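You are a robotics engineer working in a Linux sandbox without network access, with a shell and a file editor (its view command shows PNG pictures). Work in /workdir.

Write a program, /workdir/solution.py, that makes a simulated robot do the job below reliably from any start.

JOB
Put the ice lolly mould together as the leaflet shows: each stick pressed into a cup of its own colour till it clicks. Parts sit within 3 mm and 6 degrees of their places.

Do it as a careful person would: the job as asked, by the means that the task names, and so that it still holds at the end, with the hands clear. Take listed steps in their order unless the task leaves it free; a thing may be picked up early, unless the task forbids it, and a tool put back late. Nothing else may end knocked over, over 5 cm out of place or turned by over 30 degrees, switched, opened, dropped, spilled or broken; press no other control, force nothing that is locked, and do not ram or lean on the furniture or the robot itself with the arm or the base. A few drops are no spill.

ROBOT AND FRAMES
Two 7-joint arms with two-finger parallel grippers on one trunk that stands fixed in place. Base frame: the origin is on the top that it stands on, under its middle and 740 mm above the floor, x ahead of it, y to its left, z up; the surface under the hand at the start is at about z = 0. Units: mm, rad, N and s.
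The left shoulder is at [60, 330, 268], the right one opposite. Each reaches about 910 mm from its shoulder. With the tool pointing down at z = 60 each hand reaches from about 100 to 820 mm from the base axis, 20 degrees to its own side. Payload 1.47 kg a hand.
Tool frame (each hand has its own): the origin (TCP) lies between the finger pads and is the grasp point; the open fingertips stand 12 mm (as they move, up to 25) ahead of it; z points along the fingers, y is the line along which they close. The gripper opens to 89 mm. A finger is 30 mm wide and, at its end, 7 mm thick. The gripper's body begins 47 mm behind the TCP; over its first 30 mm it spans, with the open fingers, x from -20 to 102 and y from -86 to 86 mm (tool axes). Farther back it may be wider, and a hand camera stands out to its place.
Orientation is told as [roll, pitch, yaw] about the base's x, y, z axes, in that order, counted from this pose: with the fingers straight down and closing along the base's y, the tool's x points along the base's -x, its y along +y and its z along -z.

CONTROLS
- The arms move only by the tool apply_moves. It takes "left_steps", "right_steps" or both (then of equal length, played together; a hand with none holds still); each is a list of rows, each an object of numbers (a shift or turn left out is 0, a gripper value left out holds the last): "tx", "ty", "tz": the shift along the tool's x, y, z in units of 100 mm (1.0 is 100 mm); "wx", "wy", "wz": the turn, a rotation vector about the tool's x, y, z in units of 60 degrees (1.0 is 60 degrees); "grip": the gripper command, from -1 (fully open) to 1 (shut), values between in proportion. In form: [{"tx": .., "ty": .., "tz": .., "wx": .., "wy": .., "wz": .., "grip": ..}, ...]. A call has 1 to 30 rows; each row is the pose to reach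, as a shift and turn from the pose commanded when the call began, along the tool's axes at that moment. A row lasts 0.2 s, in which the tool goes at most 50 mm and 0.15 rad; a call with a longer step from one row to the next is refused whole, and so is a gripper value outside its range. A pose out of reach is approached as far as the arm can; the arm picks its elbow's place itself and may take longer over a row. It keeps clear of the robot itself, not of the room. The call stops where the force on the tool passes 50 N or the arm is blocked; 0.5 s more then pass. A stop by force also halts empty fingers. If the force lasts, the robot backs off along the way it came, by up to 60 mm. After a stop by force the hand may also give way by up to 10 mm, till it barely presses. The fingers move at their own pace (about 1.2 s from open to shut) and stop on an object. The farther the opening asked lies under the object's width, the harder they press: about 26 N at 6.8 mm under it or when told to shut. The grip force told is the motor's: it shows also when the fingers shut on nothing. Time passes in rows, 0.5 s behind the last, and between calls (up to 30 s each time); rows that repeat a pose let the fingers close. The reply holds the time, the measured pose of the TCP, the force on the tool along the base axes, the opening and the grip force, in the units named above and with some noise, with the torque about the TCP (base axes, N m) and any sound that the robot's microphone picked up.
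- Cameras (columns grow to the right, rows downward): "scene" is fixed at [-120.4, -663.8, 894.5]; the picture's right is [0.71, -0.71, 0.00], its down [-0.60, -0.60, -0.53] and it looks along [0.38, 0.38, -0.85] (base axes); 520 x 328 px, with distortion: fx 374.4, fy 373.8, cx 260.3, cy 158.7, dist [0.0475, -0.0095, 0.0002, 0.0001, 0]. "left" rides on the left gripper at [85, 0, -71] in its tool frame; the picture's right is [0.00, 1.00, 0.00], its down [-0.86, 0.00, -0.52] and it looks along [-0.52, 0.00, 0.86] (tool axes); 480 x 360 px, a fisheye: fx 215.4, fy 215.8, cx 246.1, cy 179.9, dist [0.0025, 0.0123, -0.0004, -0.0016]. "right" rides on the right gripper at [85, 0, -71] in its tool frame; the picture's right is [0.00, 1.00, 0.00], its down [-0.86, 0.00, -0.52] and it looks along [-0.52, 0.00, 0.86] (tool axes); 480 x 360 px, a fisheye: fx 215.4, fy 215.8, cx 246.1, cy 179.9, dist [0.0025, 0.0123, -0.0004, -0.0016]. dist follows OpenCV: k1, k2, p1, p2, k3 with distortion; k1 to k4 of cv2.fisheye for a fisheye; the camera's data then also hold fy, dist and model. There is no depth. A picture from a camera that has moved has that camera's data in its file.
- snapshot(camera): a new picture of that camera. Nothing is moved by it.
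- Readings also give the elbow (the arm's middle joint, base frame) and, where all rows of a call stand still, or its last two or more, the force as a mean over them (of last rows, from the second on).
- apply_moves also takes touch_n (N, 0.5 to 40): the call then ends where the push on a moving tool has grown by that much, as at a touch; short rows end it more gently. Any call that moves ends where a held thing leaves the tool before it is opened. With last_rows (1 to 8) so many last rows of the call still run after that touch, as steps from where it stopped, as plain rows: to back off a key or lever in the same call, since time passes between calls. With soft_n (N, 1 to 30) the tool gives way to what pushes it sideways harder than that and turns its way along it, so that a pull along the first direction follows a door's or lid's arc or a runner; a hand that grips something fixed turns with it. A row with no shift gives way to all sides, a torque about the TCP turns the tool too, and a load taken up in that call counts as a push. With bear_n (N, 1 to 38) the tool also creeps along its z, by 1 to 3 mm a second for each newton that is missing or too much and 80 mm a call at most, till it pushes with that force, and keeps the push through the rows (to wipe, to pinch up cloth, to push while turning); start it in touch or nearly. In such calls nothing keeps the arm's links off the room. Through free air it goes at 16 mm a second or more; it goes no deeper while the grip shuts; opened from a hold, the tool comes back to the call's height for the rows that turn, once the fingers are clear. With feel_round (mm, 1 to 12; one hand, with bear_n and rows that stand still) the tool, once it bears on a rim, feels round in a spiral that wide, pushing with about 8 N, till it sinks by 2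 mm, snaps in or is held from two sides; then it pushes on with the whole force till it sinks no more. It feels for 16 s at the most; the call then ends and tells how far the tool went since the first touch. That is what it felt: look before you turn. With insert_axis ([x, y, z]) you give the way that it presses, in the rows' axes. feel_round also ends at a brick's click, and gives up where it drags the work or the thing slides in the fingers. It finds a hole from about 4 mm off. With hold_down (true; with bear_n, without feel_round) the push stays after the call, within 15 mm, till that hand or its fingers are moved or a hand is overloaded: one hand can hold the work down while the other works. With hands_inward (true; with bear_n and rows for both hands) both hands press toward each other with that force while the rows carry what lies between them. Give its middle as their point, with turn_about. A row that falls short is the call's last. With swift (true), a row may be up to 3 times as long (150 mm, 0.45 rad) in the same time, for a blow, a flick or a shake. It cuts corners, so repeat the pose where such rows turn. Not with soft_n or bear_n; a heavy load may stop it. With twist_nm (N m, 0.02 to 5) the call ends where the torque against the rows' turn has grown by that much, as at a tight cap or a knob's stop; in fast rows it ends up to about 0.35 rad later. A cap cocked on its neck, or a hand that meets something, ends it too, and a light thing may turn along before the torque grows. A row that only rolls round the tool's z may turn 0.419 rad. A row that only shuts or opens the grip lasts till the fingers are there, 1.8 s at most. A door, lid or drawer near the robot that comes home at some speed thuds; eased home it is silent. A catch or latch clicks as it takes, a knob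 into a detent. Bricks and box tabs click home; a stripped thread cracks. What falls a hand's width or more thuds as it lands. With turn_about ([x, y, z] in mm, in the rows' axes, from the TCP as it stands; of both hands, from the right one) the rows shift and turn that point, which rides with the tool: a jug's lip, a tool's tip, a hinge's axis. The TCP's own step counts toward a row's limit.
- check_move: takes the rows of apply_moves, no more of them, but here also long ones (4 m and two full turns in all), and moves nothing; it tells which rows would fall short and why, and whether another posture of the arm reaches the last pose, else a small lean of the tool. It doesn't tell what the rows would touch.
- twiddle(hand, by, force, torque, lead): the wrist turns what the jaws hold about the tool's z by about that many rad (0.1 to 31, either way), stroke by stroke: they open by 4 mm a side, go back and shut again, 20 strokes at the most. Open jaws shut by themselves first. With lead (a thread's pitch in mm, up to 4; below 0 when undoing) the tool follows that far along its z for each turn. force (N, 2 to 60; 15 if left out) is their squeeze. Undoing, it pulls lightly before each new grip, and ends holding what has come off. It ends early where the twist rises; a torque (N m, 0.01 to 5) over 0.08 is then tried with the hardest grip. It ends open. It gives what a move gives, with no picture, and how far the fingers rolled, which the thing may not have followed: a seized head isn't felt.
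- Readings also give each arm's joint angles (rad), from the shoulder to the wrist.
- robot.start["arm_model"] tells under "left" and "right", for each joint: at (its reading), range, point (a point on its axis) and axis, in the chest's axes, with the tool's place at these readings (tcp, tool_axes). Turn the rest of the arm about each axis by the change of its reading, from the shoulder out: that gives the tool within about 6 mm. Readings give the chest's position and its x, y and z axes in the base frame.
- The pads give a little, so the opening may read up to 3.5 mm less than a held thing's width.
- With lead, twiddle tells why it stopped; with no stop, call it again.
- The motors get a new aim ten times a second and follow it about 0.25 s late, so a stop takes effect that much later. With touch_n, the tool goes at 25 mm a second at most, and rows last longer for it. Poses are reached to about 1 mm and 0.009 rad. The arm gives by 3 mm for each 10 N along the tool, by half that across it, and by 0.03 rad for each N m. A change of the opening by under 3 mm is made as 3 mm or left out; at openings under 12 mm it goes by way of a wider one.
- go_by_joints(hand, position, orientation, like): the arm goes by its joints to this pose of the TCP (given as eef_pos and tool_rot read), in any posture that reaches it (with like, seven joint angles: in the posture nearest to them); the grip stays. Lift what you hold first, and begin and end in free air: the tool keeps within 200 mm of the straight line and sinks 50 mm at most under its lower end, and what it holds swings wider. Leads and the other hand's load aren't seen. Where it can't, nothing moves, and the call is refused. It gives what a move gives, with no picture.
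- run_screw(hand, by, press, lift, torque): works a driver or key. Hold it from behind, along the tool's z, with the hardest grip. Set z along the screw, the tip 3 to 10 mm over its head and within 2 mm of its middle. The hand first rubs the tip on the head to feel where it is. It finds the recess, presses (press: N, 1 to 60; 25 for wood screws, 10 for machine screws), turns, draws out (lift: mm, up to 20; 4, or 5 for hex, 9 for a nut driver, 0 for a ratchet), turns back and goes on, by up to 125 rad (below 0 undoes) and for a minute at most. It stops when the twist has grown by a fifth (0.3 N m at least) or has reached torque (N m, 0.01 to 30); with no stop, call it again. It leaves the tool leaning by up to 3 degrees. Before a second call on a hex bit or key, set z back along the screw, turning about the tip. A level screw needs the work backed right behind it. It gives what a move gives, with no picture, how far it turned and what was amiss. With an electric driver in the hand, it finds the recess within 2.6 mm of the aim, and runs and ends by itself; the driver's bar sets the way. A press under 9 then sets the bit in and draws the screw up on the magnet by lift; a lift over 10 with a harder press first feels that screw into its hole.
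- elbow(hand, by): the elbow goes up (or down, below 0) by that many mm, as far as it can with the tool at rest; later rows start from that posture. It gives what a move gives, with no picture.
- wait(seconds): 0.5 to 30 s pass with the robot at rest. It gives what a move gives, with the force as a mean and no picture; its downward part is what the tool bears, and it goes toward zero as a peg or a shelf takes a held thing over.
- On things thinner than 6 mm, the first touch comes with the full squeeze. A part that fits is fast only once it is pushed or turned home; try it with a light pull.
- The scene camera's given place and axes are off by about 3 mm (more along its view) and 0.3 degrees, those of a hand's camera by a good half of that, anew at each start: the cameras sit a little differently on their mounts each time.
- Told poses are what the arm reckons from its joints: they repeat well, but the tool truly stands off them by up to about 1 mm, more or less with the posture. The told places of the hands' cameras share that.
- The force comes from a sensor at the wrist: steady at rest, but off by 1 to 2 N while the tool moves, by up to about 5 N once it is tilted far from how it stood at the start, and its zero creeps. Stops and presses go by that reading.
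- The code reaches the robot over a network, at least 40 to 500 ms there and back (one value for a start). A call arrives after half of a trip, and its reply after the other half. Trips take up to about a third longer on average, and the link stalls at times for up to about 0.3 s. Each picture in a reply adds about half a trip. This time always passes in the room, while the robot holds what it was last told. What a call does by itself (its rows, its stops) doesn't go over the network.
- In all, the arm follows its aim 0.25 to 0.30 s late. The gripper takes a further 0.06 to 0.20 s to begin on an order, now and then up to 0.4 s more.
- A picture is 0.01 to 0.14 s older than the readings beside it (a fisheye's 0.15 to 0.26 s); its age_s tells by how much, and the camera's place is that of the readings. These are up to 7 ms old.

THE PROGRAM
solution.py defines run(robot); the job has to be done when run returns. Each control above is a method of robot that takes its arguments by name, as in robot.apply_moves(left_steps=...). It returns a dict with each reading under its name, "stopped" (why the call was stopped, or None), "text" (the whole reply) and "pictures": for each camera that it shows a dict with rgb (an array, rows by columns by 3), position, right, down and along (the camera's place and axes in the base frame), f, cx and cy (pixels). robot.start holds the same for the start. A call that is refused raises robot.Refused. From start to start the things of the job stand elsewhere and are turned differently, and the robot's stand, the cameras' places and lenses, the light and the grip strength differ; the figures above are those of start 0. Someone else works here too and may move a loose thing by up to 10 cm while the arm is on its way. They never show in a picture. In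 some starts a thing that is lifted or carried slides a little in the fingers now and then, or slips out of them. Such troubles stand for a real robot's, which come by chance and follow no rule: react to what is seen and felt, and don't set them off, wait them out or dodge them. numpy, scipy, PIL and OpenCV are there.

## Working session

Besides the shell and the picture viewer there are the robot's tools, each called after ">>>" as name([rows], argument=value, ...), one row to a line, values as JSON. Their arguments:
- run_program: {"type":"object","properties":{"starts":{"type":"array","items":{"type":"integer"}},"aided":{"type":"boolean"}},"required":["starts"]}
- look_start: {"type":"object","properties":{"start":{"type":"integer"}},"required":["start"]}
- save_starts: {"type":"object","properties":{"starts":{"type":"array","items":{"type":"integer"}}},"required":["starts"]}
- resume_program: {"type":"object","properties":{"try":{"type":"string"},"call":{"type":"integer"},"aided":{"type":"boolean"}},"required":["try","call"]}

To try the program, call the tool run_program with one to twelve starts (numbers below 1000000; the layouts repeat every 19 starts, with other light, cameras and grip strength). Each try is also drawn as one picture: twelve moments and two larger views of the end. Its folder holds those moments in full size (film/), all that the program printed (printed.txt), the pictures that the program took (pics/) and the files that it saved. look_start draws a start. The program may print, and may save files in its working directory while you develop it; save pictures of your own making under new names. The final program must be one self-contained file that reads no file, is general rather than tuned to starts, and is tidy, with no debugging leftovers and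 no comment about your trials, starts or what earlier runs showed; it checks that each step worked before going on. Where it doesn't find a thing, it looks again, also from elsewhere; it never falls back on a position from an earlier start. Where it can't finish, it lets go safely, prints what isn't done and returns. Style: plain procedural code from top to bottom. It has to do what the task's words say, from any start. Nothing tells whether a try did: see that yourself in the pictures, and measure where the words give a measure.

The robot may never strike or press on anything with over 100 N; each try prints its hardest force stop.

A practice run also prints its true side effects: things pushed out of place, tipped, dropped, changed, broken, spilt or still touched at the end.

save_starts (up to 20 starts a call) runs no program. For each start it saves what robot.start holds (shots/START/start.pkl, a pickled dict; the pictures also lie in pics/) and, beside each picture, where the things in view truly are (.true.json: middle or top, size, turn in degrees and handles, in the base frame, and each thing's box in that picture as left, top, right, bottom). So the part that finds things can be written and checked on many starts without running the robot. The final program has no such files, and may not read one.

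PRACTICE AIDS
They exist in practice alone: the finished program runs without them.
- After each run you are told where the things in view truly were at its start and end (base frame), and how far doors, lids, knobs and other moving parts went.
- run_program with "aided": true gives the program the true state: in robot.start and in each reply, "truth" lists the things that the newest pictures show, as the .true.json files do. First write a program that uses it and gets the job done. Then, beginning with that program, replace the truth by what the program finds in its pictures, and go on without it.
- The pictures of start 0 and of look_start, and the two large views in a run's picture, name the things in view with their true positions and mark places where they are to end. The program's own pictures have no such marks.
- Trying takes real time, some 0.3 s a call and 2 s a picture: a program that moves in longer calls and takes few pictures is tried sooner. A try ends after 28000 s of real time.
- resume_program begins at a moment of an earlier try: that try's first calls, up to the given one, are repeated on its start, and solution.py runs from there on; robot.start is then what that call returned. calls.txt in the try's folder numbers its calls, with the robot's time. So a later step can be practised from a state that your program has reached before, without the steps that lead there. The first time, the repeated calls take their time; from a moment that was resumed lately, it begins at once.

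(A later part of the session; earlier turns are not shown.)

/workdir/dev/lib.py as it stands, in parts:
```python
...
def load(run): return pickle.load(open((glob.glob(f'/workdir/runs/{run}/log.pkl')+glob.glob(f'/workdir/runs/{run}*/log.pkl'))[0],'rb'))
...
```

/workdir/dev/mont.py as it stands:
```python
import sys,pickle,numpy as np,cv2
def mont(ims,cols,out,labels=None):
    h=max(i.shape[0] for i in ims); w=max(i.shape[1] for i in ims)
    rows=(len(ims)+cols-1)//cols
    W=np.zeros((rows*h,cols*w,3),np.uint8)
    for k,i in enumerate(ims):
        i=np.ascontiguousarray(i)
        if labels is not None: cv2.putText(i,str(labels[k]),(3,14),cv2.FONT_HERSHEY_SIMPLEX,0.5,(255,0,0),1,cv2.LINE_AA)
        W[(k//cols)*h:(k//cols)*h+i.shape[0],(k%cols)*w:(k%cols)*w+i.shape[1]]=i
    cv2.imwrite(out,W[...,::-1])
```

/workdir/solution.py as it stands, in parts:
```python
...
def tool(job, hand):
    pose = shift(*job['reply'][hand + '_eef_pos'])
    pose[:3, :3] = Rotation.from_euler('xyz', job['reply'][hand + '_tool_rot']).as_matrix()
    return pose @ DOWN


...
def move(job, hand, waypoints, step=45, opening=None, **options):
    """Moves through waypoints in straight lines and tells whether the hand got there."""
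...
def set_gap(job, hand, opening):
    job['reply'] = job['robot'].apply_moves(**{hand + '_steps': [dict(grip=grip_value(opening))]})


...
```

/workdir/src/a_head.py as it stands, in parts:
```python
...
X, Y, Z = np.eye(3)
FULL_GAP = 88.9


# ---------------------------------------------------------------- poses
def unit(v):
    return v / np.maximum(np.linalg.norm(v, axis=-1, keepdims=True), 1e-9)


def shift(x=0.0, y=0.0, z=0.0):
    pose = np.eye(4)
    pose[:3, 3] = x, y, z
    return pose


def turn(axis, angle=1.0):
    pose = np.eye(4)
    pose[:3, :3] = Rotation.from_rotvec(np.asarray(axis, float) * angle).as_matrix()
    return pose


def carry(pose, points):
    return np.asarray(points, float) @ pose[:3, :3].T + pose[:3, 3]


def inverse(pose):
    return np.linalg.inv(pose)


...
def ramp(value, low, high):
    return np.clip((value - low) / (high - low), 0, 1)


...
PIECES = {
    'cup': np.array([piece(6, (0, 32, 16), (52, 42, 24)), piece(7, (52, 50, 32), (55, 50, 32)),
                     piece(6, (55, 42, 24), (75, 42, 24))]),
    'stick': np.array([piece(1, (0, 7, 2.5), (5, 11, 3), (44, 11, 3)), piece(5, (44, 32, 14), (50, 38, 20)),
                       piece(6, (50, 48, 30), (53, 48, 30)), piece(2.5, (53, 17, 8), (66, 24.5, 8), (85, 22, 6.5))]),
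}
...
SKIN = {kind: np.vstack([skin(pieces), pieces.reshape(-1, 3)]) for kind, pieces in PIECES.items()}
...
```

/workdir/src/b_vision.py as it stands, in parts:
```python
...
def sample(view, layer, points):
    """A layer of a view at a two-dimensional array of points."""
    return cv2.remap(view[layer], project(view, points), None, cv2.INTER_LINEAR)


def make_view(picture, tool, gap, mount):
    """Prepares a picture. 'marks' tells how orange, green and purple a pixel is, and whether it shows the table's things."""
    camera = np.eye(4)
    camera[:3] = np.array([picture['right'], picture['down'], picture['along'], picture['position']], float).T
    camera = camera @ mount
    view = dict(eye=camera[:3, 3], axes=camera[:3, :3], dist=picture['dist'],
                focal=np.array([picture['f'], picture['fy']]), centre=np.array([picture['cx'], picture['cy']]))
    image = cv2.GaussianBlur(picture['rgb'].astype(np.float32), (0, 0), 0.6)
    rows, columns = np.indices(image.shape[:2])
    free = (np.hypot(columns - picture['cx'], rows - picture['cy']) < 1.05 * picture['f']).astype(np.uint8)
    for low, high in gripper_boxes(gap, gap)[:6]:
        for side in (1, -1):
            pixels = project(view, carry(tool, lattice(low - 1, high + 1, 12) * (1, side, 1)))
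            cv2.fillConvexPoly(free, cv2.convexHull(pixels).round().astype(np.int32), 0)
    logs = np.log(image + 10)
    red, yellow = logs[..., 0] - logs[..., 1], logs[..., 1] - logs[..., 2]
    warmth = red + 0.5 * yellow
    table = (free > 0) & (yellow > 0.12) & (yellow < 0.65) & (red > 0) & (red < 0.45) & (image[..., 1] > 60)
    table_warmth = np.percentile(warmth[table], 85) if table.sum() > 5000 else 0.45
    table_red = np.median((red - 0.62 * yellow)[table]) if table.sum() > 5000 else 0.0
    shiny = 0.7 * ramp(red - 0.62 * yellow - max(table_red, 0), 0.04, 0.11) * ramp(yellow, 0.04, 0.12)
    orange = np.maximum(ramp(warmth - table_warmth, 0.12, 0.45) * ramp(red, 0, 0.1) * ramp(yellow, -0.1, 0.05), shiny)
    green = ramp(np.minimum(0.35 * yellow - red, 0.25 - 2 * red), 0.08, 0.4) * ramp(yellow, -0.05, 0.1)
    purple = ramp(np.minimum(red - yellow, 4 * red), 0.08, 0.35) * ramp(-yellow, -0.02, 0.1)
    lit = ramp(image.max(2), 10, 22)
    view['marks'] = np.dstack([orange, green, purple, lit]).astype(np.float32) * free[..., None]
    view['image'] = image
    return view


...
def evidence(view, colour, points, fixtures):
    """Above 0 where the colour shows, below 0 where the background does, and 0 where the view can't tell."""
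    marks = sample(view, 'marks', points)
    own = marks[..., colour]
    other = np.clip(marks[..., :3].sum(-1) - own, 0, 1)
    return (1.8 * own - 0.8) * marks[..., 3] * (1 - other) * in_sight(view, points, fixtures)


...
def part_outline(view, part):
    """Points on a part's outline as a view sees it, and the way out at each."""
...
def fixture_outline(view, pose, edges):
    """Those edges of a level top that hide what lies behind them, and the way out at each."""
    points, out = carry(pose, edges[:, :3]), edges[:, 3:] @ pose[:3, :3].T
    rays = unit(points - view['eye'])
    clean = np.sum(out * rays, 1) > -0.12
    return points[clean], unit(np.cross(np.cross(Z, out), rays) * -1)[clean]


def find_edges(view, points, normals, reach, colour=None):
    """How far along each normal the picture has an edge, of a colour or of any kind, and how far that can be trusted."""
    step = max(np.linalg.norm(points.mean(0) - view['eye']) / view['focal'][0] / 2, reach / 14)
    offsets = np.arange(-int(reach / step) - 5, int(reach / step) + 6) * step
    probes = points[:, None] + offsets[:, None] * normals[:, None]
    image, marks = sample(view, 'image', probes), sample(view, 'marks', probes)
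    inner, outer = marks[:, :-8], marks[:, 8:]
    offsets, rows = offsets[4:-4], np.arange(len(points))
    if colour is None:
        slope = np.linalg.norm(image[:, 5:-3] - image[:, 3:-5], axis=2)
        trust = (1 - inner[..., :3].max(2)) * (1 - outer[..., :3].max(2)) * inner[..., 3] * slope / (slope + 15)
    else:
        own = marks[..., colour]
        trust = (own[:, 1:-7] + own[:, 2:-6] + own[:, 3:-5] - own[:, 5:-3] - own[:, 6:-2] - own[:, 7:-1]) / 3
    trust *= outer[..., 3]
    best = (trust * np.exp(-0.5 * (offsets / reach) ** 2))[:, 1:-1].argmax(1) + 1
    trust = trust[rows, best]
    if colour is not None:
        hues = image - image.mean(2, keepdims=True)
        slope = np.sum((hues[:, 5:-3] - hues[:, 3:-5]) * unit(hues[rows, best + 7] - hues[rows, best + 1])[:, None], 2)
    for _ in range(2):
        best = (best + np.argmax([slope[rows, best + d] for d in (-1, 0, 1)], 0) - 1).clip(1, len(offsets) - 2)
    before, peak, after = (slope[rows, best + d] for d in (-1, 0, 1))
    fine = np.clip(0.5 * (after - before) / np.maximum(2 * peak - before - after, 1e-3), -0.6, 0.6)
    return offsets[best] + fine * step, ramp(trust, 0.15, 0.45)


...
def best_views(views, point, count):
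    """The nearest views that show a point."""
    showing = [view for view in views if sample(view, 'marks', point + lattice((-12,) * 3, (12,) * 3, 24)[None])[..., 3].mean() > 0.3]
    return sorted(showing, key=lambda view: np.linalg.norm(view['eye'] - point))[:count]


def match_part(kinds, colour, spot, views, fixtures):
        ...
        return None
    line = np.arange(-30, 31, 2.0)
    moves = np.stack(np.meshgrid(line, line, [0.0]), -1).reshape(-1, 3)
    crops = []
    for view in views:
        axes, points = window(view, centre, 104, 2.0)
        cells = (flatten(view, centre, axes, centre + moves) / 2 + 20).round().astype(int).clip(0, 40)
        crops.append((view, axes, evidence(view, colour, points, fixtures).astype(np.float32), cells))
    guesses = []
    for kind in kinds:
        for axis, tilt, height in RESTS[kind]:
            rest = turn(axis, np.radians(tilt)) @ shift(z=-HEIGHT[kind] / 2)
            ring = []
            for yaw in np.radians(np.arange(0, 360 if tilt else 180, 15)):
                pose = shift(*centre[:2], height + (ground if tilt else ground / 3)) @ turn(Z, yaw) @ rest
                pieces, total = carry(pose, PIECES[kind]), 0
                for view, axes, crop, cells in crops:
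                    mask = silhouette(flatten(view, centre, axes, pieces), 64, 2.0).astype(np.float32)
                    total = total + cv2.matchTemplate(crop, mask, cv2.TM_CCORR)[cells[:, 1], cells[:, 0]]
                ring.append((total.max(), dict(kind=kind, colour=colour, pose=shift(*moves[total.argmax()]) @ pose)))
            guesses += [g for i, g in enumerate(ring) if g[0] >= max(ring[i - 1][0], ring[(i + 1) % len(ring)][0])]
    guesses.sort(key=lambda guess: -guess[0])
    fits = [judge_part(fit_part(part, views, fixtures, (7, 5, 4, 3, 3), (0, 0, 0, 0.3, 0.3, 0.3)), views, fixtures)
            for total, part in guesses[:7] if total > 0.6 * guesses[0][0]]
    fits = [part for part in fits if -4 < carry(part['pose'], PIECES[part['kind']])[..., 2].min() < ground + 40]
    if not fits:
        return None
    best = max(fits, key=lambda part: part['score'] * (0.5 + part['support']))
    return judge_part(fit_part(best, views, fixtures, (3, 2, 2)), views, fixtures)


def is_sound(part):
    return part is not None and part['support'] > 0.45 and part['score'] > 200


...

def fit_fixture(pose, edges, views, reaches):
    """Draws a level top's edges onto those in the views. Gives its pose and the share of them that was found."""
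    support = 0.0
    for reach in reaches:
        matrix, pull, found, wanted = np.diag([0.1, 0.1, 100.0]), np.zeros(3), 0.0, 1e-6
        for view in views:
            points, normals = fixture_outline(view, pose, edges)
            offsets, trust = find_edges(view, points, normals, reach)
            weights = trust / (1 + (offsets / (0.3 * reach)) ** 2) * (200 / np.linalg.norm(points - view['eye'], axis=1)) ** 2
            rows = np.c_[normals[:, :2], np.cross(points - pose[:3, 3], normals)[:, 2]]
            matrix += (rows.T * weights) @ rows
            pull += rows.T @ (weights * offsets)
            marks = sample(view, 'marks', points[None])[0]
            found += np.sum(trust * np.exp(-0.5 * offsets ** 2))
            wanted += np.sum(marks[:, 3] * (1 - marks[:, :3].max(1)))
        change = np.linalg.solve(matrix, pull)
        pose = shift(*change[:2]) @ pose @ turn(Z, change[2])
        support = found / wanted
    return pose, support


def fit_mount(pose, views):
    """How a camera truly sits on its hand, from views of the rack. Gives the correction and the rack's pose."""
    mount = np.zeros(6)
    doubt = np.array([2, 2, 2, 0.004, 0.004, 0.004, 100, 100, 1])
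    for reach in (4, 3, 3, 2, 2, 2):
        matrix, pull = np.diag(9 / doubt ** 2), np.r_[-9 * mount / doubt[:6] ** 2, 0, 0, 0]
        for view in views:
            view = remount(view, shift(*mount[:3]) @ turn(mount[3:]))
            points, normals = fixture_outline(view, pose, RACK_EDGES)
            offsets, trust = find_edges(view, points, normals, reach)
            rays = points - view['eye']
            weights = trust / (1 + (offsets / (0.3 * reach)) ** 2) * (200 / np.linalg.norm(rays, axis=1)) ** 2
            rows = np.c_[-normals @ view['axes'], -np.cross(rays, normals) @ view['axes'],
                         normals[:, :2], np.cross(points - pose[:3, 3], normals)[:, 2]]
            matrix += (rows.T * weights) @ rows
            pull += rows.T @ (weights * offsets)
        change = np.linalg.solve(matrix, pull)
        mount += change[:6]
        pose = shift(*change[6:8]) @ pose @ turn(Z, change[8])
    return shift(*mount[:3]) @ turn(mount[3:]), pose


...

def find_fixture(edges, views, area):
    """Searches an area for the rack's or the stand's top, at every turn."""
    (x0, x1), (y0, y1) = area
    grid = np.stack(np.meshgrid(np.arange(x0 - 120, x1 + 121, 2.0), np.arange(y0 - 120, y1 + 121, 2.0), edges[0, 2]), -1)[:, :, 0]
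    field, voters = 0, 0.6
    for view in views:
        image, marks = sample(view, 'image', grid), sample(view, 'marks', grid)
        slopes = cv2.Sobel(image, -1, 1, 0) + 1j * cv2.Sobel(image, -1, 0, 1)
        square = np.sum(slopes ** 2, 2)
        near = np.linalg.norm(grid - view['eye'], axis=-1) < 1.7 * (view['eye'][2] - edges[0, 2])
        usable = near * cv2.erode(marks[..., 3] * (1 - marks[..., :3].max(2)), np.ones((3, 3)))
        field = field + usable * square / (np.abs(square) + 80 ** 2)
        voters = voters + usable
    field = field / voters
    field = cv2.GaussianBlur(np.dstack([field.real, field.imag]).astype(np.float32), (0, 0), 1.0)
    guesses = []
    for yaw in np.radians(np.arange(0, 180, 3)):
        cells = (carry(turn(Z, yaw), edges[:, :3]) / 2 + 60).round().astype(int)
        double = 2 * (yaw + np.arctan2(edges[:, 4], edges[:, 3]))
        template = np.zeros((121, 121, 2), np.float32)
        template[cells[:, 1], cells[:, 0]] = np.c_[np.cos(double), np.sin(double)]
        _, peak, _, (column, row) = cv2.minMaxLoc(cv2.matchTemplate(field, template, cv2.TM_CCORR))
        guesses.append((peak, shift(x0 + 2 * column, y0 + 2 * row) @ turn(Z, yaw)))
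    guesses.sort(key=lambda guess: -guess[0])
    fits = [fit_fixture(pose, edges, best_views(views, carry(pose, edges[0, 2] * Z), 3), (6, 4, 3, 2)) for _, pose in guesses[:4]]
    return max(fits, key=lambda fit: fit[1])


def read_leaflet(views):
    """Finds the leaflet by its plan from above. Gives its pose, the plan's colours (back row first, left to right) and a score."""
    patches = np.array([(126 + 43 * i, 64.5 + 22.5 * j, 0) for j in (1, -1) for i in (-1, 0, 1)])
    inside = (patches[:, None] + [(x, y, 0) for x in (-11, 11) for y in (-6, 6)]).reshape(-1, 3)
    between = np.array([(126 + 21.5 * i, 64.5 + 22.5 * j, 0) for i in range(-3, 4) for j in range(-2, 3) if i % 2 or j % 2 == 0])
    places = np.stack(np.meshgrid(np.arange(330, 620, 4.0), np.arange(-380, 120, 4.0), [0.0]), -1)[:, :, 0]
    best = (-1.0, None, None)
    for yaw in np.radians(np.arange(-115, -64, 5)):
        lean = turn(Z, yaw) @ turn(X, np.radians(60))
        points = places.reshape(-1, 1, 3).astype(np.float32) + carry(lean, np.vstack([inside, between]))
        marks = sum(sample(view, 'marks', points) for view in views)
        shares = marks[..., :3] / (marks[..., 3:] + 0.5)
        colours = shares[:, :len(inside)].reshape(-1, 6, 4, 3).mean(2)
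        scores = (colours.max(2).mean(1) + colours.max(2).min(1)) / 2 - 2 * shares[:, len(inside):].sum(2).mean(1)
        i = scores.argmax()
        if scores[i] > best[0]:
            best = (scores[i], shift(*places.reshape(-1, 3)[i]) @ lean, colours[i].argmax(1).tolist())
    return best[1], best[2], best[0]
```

```bash
cd /workdir/dev && cat > t15.py <<'E'
import pickle,re,collections
o=pickle.load(open('../runs/009_start7/out.pkl','rb'))
def code(r):
    if r['ok']: return '.'
    t=r['text']; c='B' if 'body' in t else 'O' if 'other arm' in t else 'J' if 'joint' in t else '?'
    return c.lower() if 'another posture' in t else c
for tag in 'BR':
    rs=[r for r in o if r['tag']==tag]; yaws=sorted({r['yaw'] for r in rs}); print(tag,yaws)
    for x in sorted({r['x'] for r in rs}):
        print(x,' '.join(f"{y}:"+''.join(code(r) for r in rs if r['x']==x and r['y']==y) for y in sorted({r['y'] for r in rs},reverse=True)))
for r in o[::37]:
    if not r['ok']: print(r['tag'],r['x'],r['y'],r['yaw'],r['text'][:260])
print(collections.OrderedDict(((r['tag'],r['yaw']),r['q']) for r in o))
E
python t15.py
```

```text
B [0, 45, 90, 135, 180, 225, 270, 315]
130 -190:OOOOOOOO -240:OOOOOOOO -290:OOOOOOOO -340:OOOOOOOO -420:OOOOOOOJ
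170 -190:oooOOooo -240:OOOOOOOO -290:OOOOOOOO -340:OOOOOOOB -420:OOOOOOOJ
210 -190:.o.o...o -240:OOOOOOOO -290:OOOOOOOB -340:OOOOOOOJ -420:O?O???OJ
250 -190:.o...... -240:ooo...ob -290:o.o...oj -340:o?o???oj -420:O??????J
R [0, 45, 90, 135, 180, 225, 270, 315]
130 -140:bb...... -190:bBb..... -240:BBBBBBBB -290:BBBBBBBB -340:BBBBBBBB -420:BBBBBBBB
170 -140:j....... -190:bb...... -240:bB.B...B -290:BBBBBBBB -340:BBBBBBBB -420:jB...B.B
210 -140:........ -190:b....... -240:bb...... -290:Bb...... -340:B.B...B. -420:.......b
250 -140:........ -190:........ -240:........ -290:........ -340:........ -420:........
B 130 -190 0 left hand would fall short: row 1, 2 (row 1: the arm would meet the other arm; short by 61.0 mm and 0.0 rad; no clear posture reaches the last pose from here; it does with the tool turned by [-0.262, 0.0, 0.0] rad about the base axes)
B 210 -420 135 left hand would fall short: row 1, 2 (row 1: the arm is stretched; short by 107.0 mm and 0.0 rad; no clear posture reaches the last pose from here)
B 210 -240 225 left hand would fall short: row 1, 2 (row 1: the arm would meet the other arm; short by 20.0 mm and 0.0 rad; no clear posture reaches the last pose from here; it does with the tool turned by [0.192, 0.192, 0.0] rad about the base axes)
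B 170 -340 315 left hand would fall short: row 1, 2 (row 1: the arm would meet the robot's body; short by 124.0 mm and 0.0 rad; no clear posture reaches the last pose from here)
R 130 -190 45 right hand would fall short: row 2 (row 2: the arm would meet the robot's body; short by 145.0 mm and 0.0 rad; no clear posture reaches the last pose from here; it does with the tool turned by [-0.262, 0.0, 0.0] rad about the base axes)
R 130 -290 180 right hand would fall short: row 1, 2 (row 1: the arm would meet the robot's body; short by 21.0 mm and 0.0 rad; no clear posture reaches the last pose from here)
R 130 -420 315 right hand would fall short: row 1, 2 (row 1: the arm would meet the robot's body; short by 4.0 mm and 0.0 rad; no clear posture reaches the last pose from here)
OrderedDict({('B', 0): [0.895, 0.258, 0.187, 1.627, -0.051, 1.262, -2.053], ('B', 45): [0.949, 0.258, 0.127, 1.628, -0.035, 1.257, -1.272], ('B', 90): [1.0, 0.258, 0.066, 1.621, -0.017, 1.262, -0.494], ('B', 135): [1.052, 0.258, 0.007, 1.623, -0.002, 1.26, 0.269], ('B', 180): [1.159, 0.257, -0.117, 1.63, 0.033, 1.255, 1.03], ('B', 225): [1.21, 0.26, -0.178, 1.623, 0.054, 1.264, 1.813], ('B', 270): [1.265, 0.264, -0.239, 1.625, 0.065, 1.265, 2.583], ('B', 315): [2.023, 0.56, -1.257, 1.604, 0.543, 1.372, 3.056], ('R', 0): [-0.6, -0.864, 0.529, 2.539, 0.398, 1.405, 2.834], ('R', 45): [-0.396, -0.789, 0.384, 2.552, 0.278, 1.353, 2.173], ('R', 90): [-0.195, -0.754, 0.237, 2.56, 0.164, 1.321, 1.51], ('R', 135): [0.002, -0.726, 0.084, 2.56, 0.059, 1.307, 0.831], ('R', 180): [0.192, -0.724, -0.065, 2.559, -0.044, 1.309, 0.159], ('R', 225): [0.407, -0.75, -0.229, 2.562, -0.161, 1.319, -0.513], ('R', 270): [0.599, -0.789, -0.372, 2.552, -0.267, 1.347, -1.176], ('R', 315): [0.813, -0.855, -0.518, 2.541, -0.393, 1.403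, -1.827]})
```

```bash
cd /workdir && cp -r src src_v1 && python - <<'E'
import re
p='src/b_vision.py'; s=open(p).read()
def rep(a,b,cnt=1):
    global s
    assert s.count(a)>=1,a
    s=s.replace(a,b) if cnt==0 else s.replace(a,b,cnt)
rep('''    lit = ramp(image.max(2), 10, 22)
    view['marks'] = np.dstack([orange, green, purple, lit]).astype(np.float32) * free[..., None]
    view['image'] = image
    return view
''','''    pale = (free > 0) & (np.abs(red) < 0.15) & (np.abs(yellow) < 0.2) & (image[..., 1] > 110)
    tint = cv2.GaussianBlur(red - yellow, (0, 0), 0.8) - (np.median((red - yellow)[pale]) if pale.sum() > 2000 else -0.02)
    green = np.maximum(green, GLARE * pale * ramp(-tint, 0.03, 0.08) * ramp(-red, -0.02, 0.01))
    purple = np.maximum(purple, GLARE * pale * ramp(tint, 0.035, 0.08) * ramp(-yellow, -0.03, 0.01))
    lit = ramp(image.max(2), 10, 22)
    view['marks'] = np.dstack([orange, green, purple, lit]).astype(np.float32) * free[..., None]
    view['clutter'] = (ramp(-red, 0.1, 0.25) * ramp(-yellow, 0.1, 0.25) * free).astype(np.float32)
    view['image'] = image
    return view


def bare(marks):
    """How surely marks show something that is no part."""
    return marks[..., 3] * (1 - ramp(marks[..., :3].max(-1), 0.3, 0.9))
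''')
rep('''    other = np.clip(marks[..., :3].sum(-1) - own, 0, 1)''','''    other = ramp(marks[..., :3].sum(-1) - own, 0.2, 0.9)''')
rep('''trust = (1 - inner[..., :3].max(2)) * (1 - outer[..., :3].max(2)) * inner[..., 3] * slope / (slope + 15)''','''trust = bare(inner) * bare(outer) * slope / (slope + 15)''')
rep('''usable = near * cv2.erode(marks[..., 3] * (1 - marks[..., :3].max(2)), np.ones((3, 3)))''','''usable = near * cv2.erode(bare(marks), np.ones((3, 3)))''')
a=s.index('def fit_fixture'); b=s.index('def fit_mount')
s=s[:a]+'''def fit_fixture(pose, edges, views, reaches, riders=()):
    """Draws a level top's edges, and the parts that ride in it, onto the edges in the views.

    Gives its pose and the share of the edges that was found, with most weight on the worse of its two directions.
    """
    for reach in reaches:
        matrix, pull, found, wanted = np.diag([0.1, 0.1, 100.0]), np.zeros(3), np.zeros(2), np.full(2, 4.0)
        for view in views:
            outlines = [(*fixture_outline(view, pose, edges), None)]
            for part in riders:
                points, normals = part_outline(view, dict(part, pose=pose @ part['pose']))
                shown = (points[:, 2] > edges[0, 2] - 0.5) & (np.arange(len(points)) % 2 == 0)
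                outlines.append((points[shown], normals[shown], part['colour']))
            for points, normals, colour in outlines:
                offsets, trust = find_edges(view, points, normals, reach, colour)
                weights = trust / (1 + (offsets / (0.3 * reach)) ** 2) * (200 / np.linalg.norm(points - view['eye'], axis=1)) ** 2
                rows = np.c_[normals[:, :2], np.cross(points - pose[:3, 3], normals)[:, 2]]
                matrix += (rows.T * weights) @ rows
                pull += rows.T @ (weights * offsets)
                inner, outer = sample(view, 'marks', np.array([points - 2 * normals, points + 2 * normals]))
                if colour is None:
                    told = bare(inner) * bare(outer)
                else:
                    told = np.maximum(bare(inner), inner[:, colour]) * outer[:, 3] * (1 - outer[:, colour])
                ways = unit(normals @ pose[:3, :2]) ** 2
                found += (told * trust * np.exp(-0.5 * offsets ** 2)) @ ways
                wanted += told @ ways
        change = np.linalg.solve(matrix, pull)
        pose = shift(*change[:2]) @ pose @ turn(Z, change[2])
    return pose, (found.sum() / wanted.sum() + (found / wanted).min()) / 2


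'''+s[b:]
rep('def find_fixture(edges, views, area):','def find_fixture(edges, views, area, riders=()):')
a=s.index('    guesses = []\n    for yaw in np.radians(np.arange(0, 180, 3)):'); b=s.index('def read_leaflet')
s=s[:a]+'''    yaws, scores = np.radians(np.arange(0, 180, 3)), []
    for yaw in yaws:
        cells = (carry(turn(Z, yaw), edges[:, :3]) / 2 + 60).round().astype(int)
        double = 2 * (yaw + np.arctan2(edges[:, 4], edges[:, 3]))
        template = np.zeros((121, 121, 2), np.float32)
        template[cells[:, 1], cells[:, 0]] = np.c_[np.cos(double), np.sin(double)]
        scores.append(cv2.matchTemplate(field, template, cv2.TM_CCORR))
    scores, fits = np.array(scores), []
    for _ in range(10):
        i, row, column = np.unravel_index(scores.argmax(), scores.shape)
        scores[np.arange(i - 2, i + 3) % len(yaws), max(row - 3, 0):row + 4, max(column - 3, 0):column + 4] = -np.inf
        for flip in (0, np.pi) if riders else (0,):
            pose = shift(x0 + 2 * column, y0 + 2 * row) @ turn(Z, yaws[i] + flip)
            fits.append(fit_fixture(pose, edges, best_views(views, carry(pose, edges[0, 2] * Z), 3) or views, (5, 3, 2), riders))
    return max(fits, key=lambda fit: fit[1])


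def find_clutter(views, area):
    """Points round things that are none of the job's, as far as their bluish colour tells them from the table."""
    (x0, x1), (y0, y1) = area
    grid = np.stack(np.meshgrid(np.arange(x0, x1, 10.0), np.arange(y0, y1, 10.0), [20.0]), -1)[:, :, 0]
    share = sum(sample(view, 'clutter', grid) for view in views) / (0.5 + sum(sample(view, 'marks', grid)[..., 3] for view in views))
    ground = grid[cv2.morphologyEx(share, cv2.MORPH_OPEN, np.ones((4, 4))) > 0.4]
    return np.vstack([ground + Z * height for height in (0, 30, 60, 85)])


'''+s[b:]
rep('''def is_sound(part):''','''def is_possible(part, fixtures):
    """Whether a part could be where it seems to be, and not in the stand's rails."""
    if 'stand' not in fixtures:
        return True
    body = SKIN[part['kind']][(SKIN[part['kind']][:, 2] > 48) | (part['kind'] == 'cup')]
    local = np.abs(carry(inverse(fixtures['stand']) @ part['pose'], body) - (0, 0, 25))
    return np.mean((local[:, 0] < 96) & (np.abs(local[:, 1] - 40) < 7) & (local[:, 2] < 26)) < 0.04


def is_sound(part):''')
rep('''    fits = [part for part in fits if -4 < carry(part['pose'], PIECES[part['kind']])[..., 2].min() < ground + 40]''',
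'''    fits = [part for part in fits if -9 < carry(part['pose'], PIECES[part['kind']])[..., 2].min() < ground + 40
            and is_possible(part, fixtures)]''')
open(p,'w').write(s)
p='src/a_head.py'; s=open(p).read()
rep('FULL_GAP = 88.9\n','FULL_GAP = 88.9\nGLARE = 0.45  # the mark of a pixel that glare has left only a tint of its colour\n')
open(p,'w').write(s)
E
cd dev && cat t3.py && python t3.py && python t4.py
```

```text
from lib import *
for s in (2,4,5,8,9,12,13,16,17,18):
    L=load(f'007_start{s}'); t0=time.time(); V=views_of(L); T=truth_of(L); t1=time.time()
    sv=[v for v in V if v['tag']=='survey']
    rack,sr=find_fixture(RACK_EDGES,sv,((150,430),(-380,60))); t2=time.time()
    stand,ss=find_fixture(STAND_EDGES,sv,((130,430),(-600,-200))); t3=time.time()
    leaf,plan,sl=read_leaflet(sv); t4=time.time()
    tr=[t for t in T if 'rack' in t['name']][0]; ts=[t for t in T if 'stick board' in t['name']][0]; tl=[t for t in T if 'leaflet' in t['name']][0]
    print(s,'rack',np.round(rack[:2,3]-tr['centre'][:2],1),'%.1f %.2f'%(w180(yaw_of(rack)-tr['yaw']),sr),'stand',np.round(stand[:2,3]-ts['centre'][:2],1),'%.1f %.2f'%(w180(yaw_of(stand)-ts['yaw']),ss),
      'leaf',np.round(leaf[:2,3]+96.5*unit(leaf[:2,1])-tl['centre'][:2]),round(yaw_of(leaf)-tl['yaw']),plan,'%.2f'%sl,'t %.1f %.1f %.1f %.1f'%(t1-t0,t2-t1,t3-t2,t4-t3))
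2 rack [-1.7 -1.3] -0.2 0.64 stand [-2.6 -1.3] 0.0 0.74 leaf [ 4. -5.] -2 [1, 0, 2, 2, 0, 1] 0.62 t 0.4 0.4 0.4 1.7
4 rack [1.9 0.4] -0.0 0.42 stand [ 0.3 -2.8] -0.4 0.65 leaf [-2. -1.] 3 [1, 0, 2, 2, 0, 1] 0.73 t 0.3 0.4 0.4 1.5
5 rack [-0.2 -2.5] -0.3 0.70 stand [-0.6 -1.6] 0.0 0.72 leaf [ 4. -3.] 0 [1, 0, 2, 2, 0, 1] 0.77 t 0.3 0.4 0.4 1.5
8 rack [-1.9  1.2] 0.2 0.63 stand [-1.9 -1.6] 0.4 0.57 leaf [ 1. -0.] -2 [1, 0, 2, 2, 0, 1] 0.62 t 0.3 0.4 0.4 1.5
9 rack [-0.7 -0.3] 0.3 0.53 stand [-3.1 -0.5] 0.0 0.70 leaf [ 2. -1.] -1 [1, 0, 2, 2, 0, 1] 0.65 t 0.3 0.4 0.4 1.5
12 rack [-1.4 -1.2] 0.4 0.69 stand [-1.3 -0.9] 0.2 0.50 leaf [ 0. -3.] 0 [1, 0, 2, 2, 0, 1] 0.80 t 0.3 0.4 0.4 1.4
13 rack [-1.7  0.8] -0.1 0.47 stand [-3.  -0.6] 0.1 0.65 leaf [4. 0.] -2 [1, 0, 2, 2, 0, 1] 0.71 t 0.3 0.4 0.4 1.5
16 rack [-0.3 -0.5] -0.6 0.77 stand [-0.5 -0.9] 0.2 0.68 leaf [-0. -3.] 0 [1, 0, 2, 2, 0, 1] 0.70 t 0.3 0.4 0.4 1.5
17 rack [-1.  -2.7] -0.0 0.61 stand [ 1.4 -0.2] 0.0 0.79 leaf [-0. -3.] 0 [1, 0, 2, 2, 0, 1] 0.61 t 0.3 0.4 0.4 1.6
18 rack [-0.5 -2. ] 0.3 0.43 stand [-1.4  0.5] 0.2 0.71 leaf [-0. -1.] 0 [1, 0, 2, 2, 0, 1] 0.47 t 0.3 0.4 0.4 1.5
start 2 12 t 6.4 min sup 0.50 score 763
start 4 12 t 5.6 min sup 0.51 score 462
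   BAD orange lolly stick   [267.0, -420.0, 26.0] tilt 111 d [ 0.8 -0.1 -6.8] dtilt 1 dyaw 2 score 1188 sup 0.61
   BAD green lolly stick    [359.0, -369.0, 22.0] tilt 114 d [ 3.3  1.6 -7.6] dtilt 2 dyaw -1 score 1056 sup 0.51
start 5 12 t 5.7 min sup 0.66 score 695
start 8 12 t 5.9 min sup 0.66 score 646
start 9 12 t 5.9 min sup 0.60 score 293
start 12 12 t 5.8 min sup 0.59 score 456
start 13 12 t 5.8 min sup 0.49 score 453
start 16 12 t 5.9 min sup 0.48 score 328
start 17 12 t 5.2 min sup 0.61 score 488
start 18 12 t 5.9 min sup 0.53 score 747
```

```bash
cd /workdir && cat > dev/e6.py <<'E'


def run(robot):
    job = dict(robot=robot, reply=robot.start, held=None)
    hand = 'left'
    def say(tag):
        r = job['reply']; print(tag, r['time'], r[hand + '_eef_pos'], np.round(np.degrees(r[hand + '_tool_rot']), 1), r[hand + '_ft_force'], r.get('heard'), (r['stopped'] or '')[:60], '|', r['text'][:0])
    start = tool(job, hand); goal = shift(z=-62) @ start @ shift(OFFX, OFFY, 0)
    move(job, hand, [shift(z=62) @ goal]); say('hover')
    move(job, hand, [shift(z=27) @ goal], step=5, touch_n=6); say('p1')
    move(job, hand, [shift(z=-8) @ goal], step=2.5, touch_n=20); say('p2')
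    if 'heard' not in job['reply']:
        job['reply'] = robot.apply_moves(left_steps=[{}] * 12, bear_n=30, soft_n=2); say('p3'); print(job['reply']['text'][:300])
    if 'heard' not in job['reply']:
        job['reply'] = robot.apply_moves(left_steps=[{}] * 3, bear_n=30, feel_round=6); say('p4'); print(job['reply']['text'][:400])
    set_gap(job, hand, 21); say('open')
    move(job, hand, [shift(z=60) @ tool(job, hand)], step=15); say('up')
    print([(t['name'], t['centre'], t['tilt']) for t in robot.snapshot(camera=hand)['truth'] if 'orange' in t['name'] or 'rack' in t['name']])
E
(cat src/[a-c]_*.py; echo "OFFX, OFFY = 4.5, 0"; cat dev/e6.py) > solution.py
```

```text
(no output)
```

>>> resume_program(try="008_start2", call=352, aided=true)

```text
start 2: the program ran to its end; ended at 600 s after 8 calls; force stops 0; side effects: none; picture: runs/010_start2/film.png
truly, at the start (base frame, mm): lolly rack middle [292.0, -184.0, 30.0], turned 9.0 degrees; purple lolly cup middle [218.0, -24.0, 46.0], turned -10.0 degrees; orange lolly cup middle [401.0, 80.0, 14.0], turned 99.0 degrees; green lolly cup middle [256.0, 112.0, 46.0], turned 28.0 degrees; green lolly cup middle [337.0, -13.0, 46.0], turned 77.0 degrees; orange lolly cup middle [242.0, 45.0, 46.0], turned -90.0 degrees; purple lolly cup middle [351.0, 118.0, 46.0], turned 73.0 degrees; purple lolly stick middle [341.0, -442.0, 54.0], turned -179.0 degrees; orange lolly stick middle [185.0, -436.0, 18.0], turned -93.0 degrees; green lolly stick middle [177.0, -509.0, 18.0], turned 164.0 degrees; green lolly stick middle [374.0, -372.0, 22.0], turned 3.0 degrees; orange lolly stick middle [282.0, -542.0, 26.0], turned 153.0 degrees; purple lolly stick middle [242.0, -455.0, 55.0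], turned -90.0 degrees; lolly cup board middle [282.0, 45.0, 4.0], turned -90.0 degrees; lolly mould leaflet middle [546.0, -163.0, 133.0], turned -88.0 degrees
truly, at the end (base frame, mm): lolly rack middle [283.0, -195.0, 30.0], turned 2.0 degrees; purple lolly cup middle [222.0, -228.0, 46.0], turned 2.0 degrees; orange lolly cup middle [281.0, -164.0, 46.0], turned 2.0 degrees; green lolly cup middle [220.0, -166.0, 46.0], turned -178.0 degrees; green lolly cup middle [345.0, -224.0, 46.0], turned -178.0 degrees; orange lolly cup middle [283.0, -228.0, 46.0], turned 2.0 degrees; purple lolly cup middle [343.0, -162.0, 46.0], turned -178.0 degrees; purple lolly stick middle [341.0, -442.0, 54.0], turned -179.0 degrees; orange lolly stick middle [288.0, -227.0, 79.0], turned -174.0 degrees; green lolly stick middle [177.0, -509.0, 18.0], turned 164.0 degrees; green lolly stick middle [451.0, 63.0, 18.0], turned -112.0 degrees; orange lolly stick middle [282.0, -542.0, 26.0], turned 153.0 degrees; purple lolly stick middle [242.0, -455.0, 55.0], turned -90.0 degrees; lolly mould leaflet middle [546.0, -163.0, 133.0], turned -88.0 degrees; lolly stick board middle [282.0, -455.0, 28.0], turned -90.0 degrees; lolly cup board middle [282.0, 45.0, 4.0], turned -90.0 degrees
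hover 570.2 [292.1, -219.3, 182.6] [   0.6    0.8 -174. ] [0.3, 0.1, 0.4] None  | 
p1 572.3 [291.4, -219.6, 148.1] [   0.6    0.8 -174.1] [0.3, 0.1, 0.6] None  | 
p2 576.1 [291.8, -220.9, 123.9] [   0.7    1.3 -173.9] [-1.0, 4.4, 16.1] None  | 
p3 579.3 [290.7, -221.4, 123.1] [   0.2    3.3 -174.2] [-2.1, 2.5, 31.0] None  | 
time: 579.3
left_eef_pos: [290.7, -221.4, 123.1]
left_tool_rot: [0.004, 0.058, -3.04]
left_ft_force: [-2.1, 2.5, 31.0]
left_mean force: [-1.87, 3.41, 28.02]
left_ft_torque: [0.09, -0.12, -0.11]
left_finger_gap: 8.0
left_gripper_force: 28.4
left_joint angles: [0.597, 0.656, 0.756, 1.627, -0.565, 1.06
p4 596.3 [289.6, -227.4, 123.3] [  -0.7    3.1 -173.6] [3.2, 1.4, 9.1] None  | 
time: 596.3
left_eef_pos: [289.6, -227.4, 123.3]
left_tool_rot: [-0.012, 0.054, -3.03]
left_ft_force: [3.2, 1.4, 9.1]
left_mean force: [0.19, 0.35, 8.7]
left_ft_torque: [-0.06, -0.19, 0.02]
left_finger_gap: 8.0
left_gripper_force: 27.9
left_joint angles: [0.648, 0.672, 0.717, 1.578, -0.543, 1.091, 1.628]
left_elbow: [208.9, 174.0, 473.0]
right_eef_pos: [230.4, -639.5, 280.0]
right_tool_rot: [0.0, 
open 598.1 [289.4, -227.2, 123.2] [  -0.7    3.1 -173.7] [0.3, 0.4, 0.0] None  | 
up 599.6 [286.3, -226.4, 177.8] [  -1.3    2.4 -174.1] [0.4, 0.2, -0.3] None  | 
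[('lolly rack', [283.0, -195.0, 30.0], 0), ('orange lolly cup', [281.0, -164.0, 46.0], 0), ('orange lolly cup', [283.0, -228.0, 46.0], 0), ('orange lolly stick', [288.0, -227.0, 79.0], 9), ('orange lolly stick', [282.0, -542.0, 26.0], 111)]
```

```bash
cd /workdir && cat > dev/e6.py <<'E'


def run(robot):
    job = dict(robot=robot, reply=robot.start, held=None)
    hand = 'left'
    def say(tag):
        r = job['reply']; print(tag, r[hand + '_eef_pos'], r[hand + '_ft_force'], r[hand + '_ft_torque'], r.get('heard'), (r['stopped'] or '')[:20])
    def truth():
        T = robot.snapshot(camera=hand)['truth']; 
        st = min((t for t in T if t['name'] == 'orange lolly stick'), key=lambda t: np.linalg.norm(np.array(t['centre']) - goal[:3, 3]))
        cu = min((t for t in T if t['name'] == 'orange lolly cup'), key=lambda t: np.linalg.norm(np.array(t['centre']) - goal[:3, 3]))
        print('   stick', st['centre'], st['tilt'], 'cup', cu['centre'])
    start = tool(job, hand); goal0 = shift(z=-62) @ start
    for off, tries in (((0, 5.5), 1), ((0, -5.5), 1), ((-6.5, 0), 1), ((5.5, 0), 5)):
        goal = shift(*off) @ goal0
        for k in range(tries):
            move(job, hand, [shift(z=26) @ goal], step=5); move(job, hand, [shift(z=14) @ goal], step=5)
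            f0, t0 = np.array(job['reply'][hand + '_ft_force']), np.array(job['reply'][hand + '_ft_torque'])
            move(job, hand, [shift(z=-3) @ goal], step=2.5, touch_n=20); say(f'{off} p2')
            if 'heard' in job['reply']: break
            for push in (10, 28):
                job['reply'] = robot.apply_moves(left_steps=[{}] * 8, bear_n=push); say('   p3')
                f, t = np.array(job['reply'][hand + '_ft_force']) - f0, np.array(job['reply'][hand + '_ft_torque']) - t0
                r = np.array([-1000 * t[1] - 35 * f[0], 1000 * t[0] - 35 * f[1]]) / f[2]
                print('   r', r.round(1))
                if 'heard' in job['reply']: break
            if 'heard' in job['reply']: break
            truth()
            move(job, hand, [shift(z=26) @ goal], step=5)
            goal = shift(*(-3 * unit(r))) @ goal
        if 'heard' in job['reply']: break
    set_gap(job, hand, 21)
    move(job, hand, [shift(z=60) @ tool(job, hand)], step=15); truth()
E
(cat src/[a-c]_*.py; cat dev/e6.py) > solution.py
```

```text
(no output)
```

>>> resume_program(try="008_start2", call=352, aided=true)

```text
start 2: the program ran to its end; ended at 594 s after 14 calls; force stops 0; side effects: none; picture: runs/011_start2/film.png
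truly, at the start (base frame, mm): lolly rack middle [292.0, -184.0, 30.0], turned 9.0 degrees; purple lolly cup middle [218.0, -24.0, 46.0], turned -10.0 degrees; orange lolly cup middle [401.0, 80.0, 14.0], turned 99.0 degrees; green lolly cup middle [256.0, 112.0, 46.0], turned 28.0 degrees; green lolly cup middle [337.0, -13.0, 46.0], turned 77.0 degrees; orange lolly cup middle [242.0, 45.0, 46.0], turned -90.0 degrees; purple lolly cup middle [351.0, 118.0, 46.0], turned 73.0 degrees; purple lolly stick middle [341.0, -442.0, 54.0], turned -179.0 degrees; orange lolly stick middle [185.0, -436.0, 18.0], turned -93.0 degrees; green lolly stick middle [177.0, -509.0, 18.0], turned 164.0 degrees; green lolly stick middle [374.0, -372.0, 22.0], turned 3.0 degrees; orange lolly stick middle [282.0, -542.0, 26.0], turned 153.0 degrees; purple lolly stick middle [242.0, -455.0, 55.0], turned -90.0 degrees; lolly cup board middle [282.0, 45.0, 4.0], turned -90.0 degrees; lolly mould leaflet middle [546.0, -163.0, 133.0], turned -88.0 degrees
truly, at the end (base frame, mm): lolly rack middle [283.0, -195.0, 30.0], turned 6.0 degrees; purple lolly cup middle [225.0, -233.0, 46.0], turned 6.0 degrees; orange lolly cup middle [280.0, -163.0, 46.0], turned 6.0 degrees; green lolly cup middle [219.0, -170.0, 46.0], turned -174.0 degrees; green lolly cup middle [348.0, -220.0, 46.0], turned -174.0 degrees; orange lolly cup middle [287.0, -227.0, 46.0], turned 6.0 degrees; purple lolly cup middle [341.0, -156.0, 46.0], turned -174.0 degrees; purple lolly stick middle [341.0, -442.0, 54.0], turned -179.0 degrees; orange lolly stick middle [287.0, -227.0, 76.0], turned -174.0 degrees; green lolly stick middle [177.0, -509.0, 18.0], turned 164.0 degrees; green lolly stick middle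 [451.0, 63.0, 18.0], turned -112.0 degrees; orange lolly stick middle [282.0, -542.0, 26.0], turned 153.0 degrees; purple lolly stick middle [242.0, -455.0, 55.0], turned -90.0 degrees; lolly mould leaflet middle [546.0, -163.0, 133.0], turned -88.0 degrees; lolly stick board middle [282.0, -455.0, 28.0], turned -90.0 degrees; lolly cup board middle [282.0, 45.0, 4.0], turned -90.0 degrees
(0, 5.5) p2 [287.7, -215.3, 124.3] [0.7, 2.9, 10.1] [0.05, 0.21, -0.05] None 
   p3 [287.7, -215.5, 124.3] [0.1, 2.3, 9.7] [0.04, 0.23, -0.03] None 
   r [-23.7  -2.2]
   p3 [288.2, -217.2, 124.0] [-1.2, 7.7, 28.1] [0.38, 0.35, -0.07] None 
   r [-10.6   4.7]
   stick [287.0, -217.0, 81.0] 0 cup [287.0, -221.0, 45.0]
(0, -5.5) p2 [287.8, -226.1, 121.8] [-0.1, 1.3, 7.5] [0.08, -0.05, 0.0] None 
   p3 [287.4, -226.3, 118.1] [0.0, -0.9, 4.5] [-0.01, 0.1, 0.01] snap 
   r [-24.7   9.7]
   stick [287.0, -227.0, 76.0] 0 cup [287.0, -227.0, 46.0]
```

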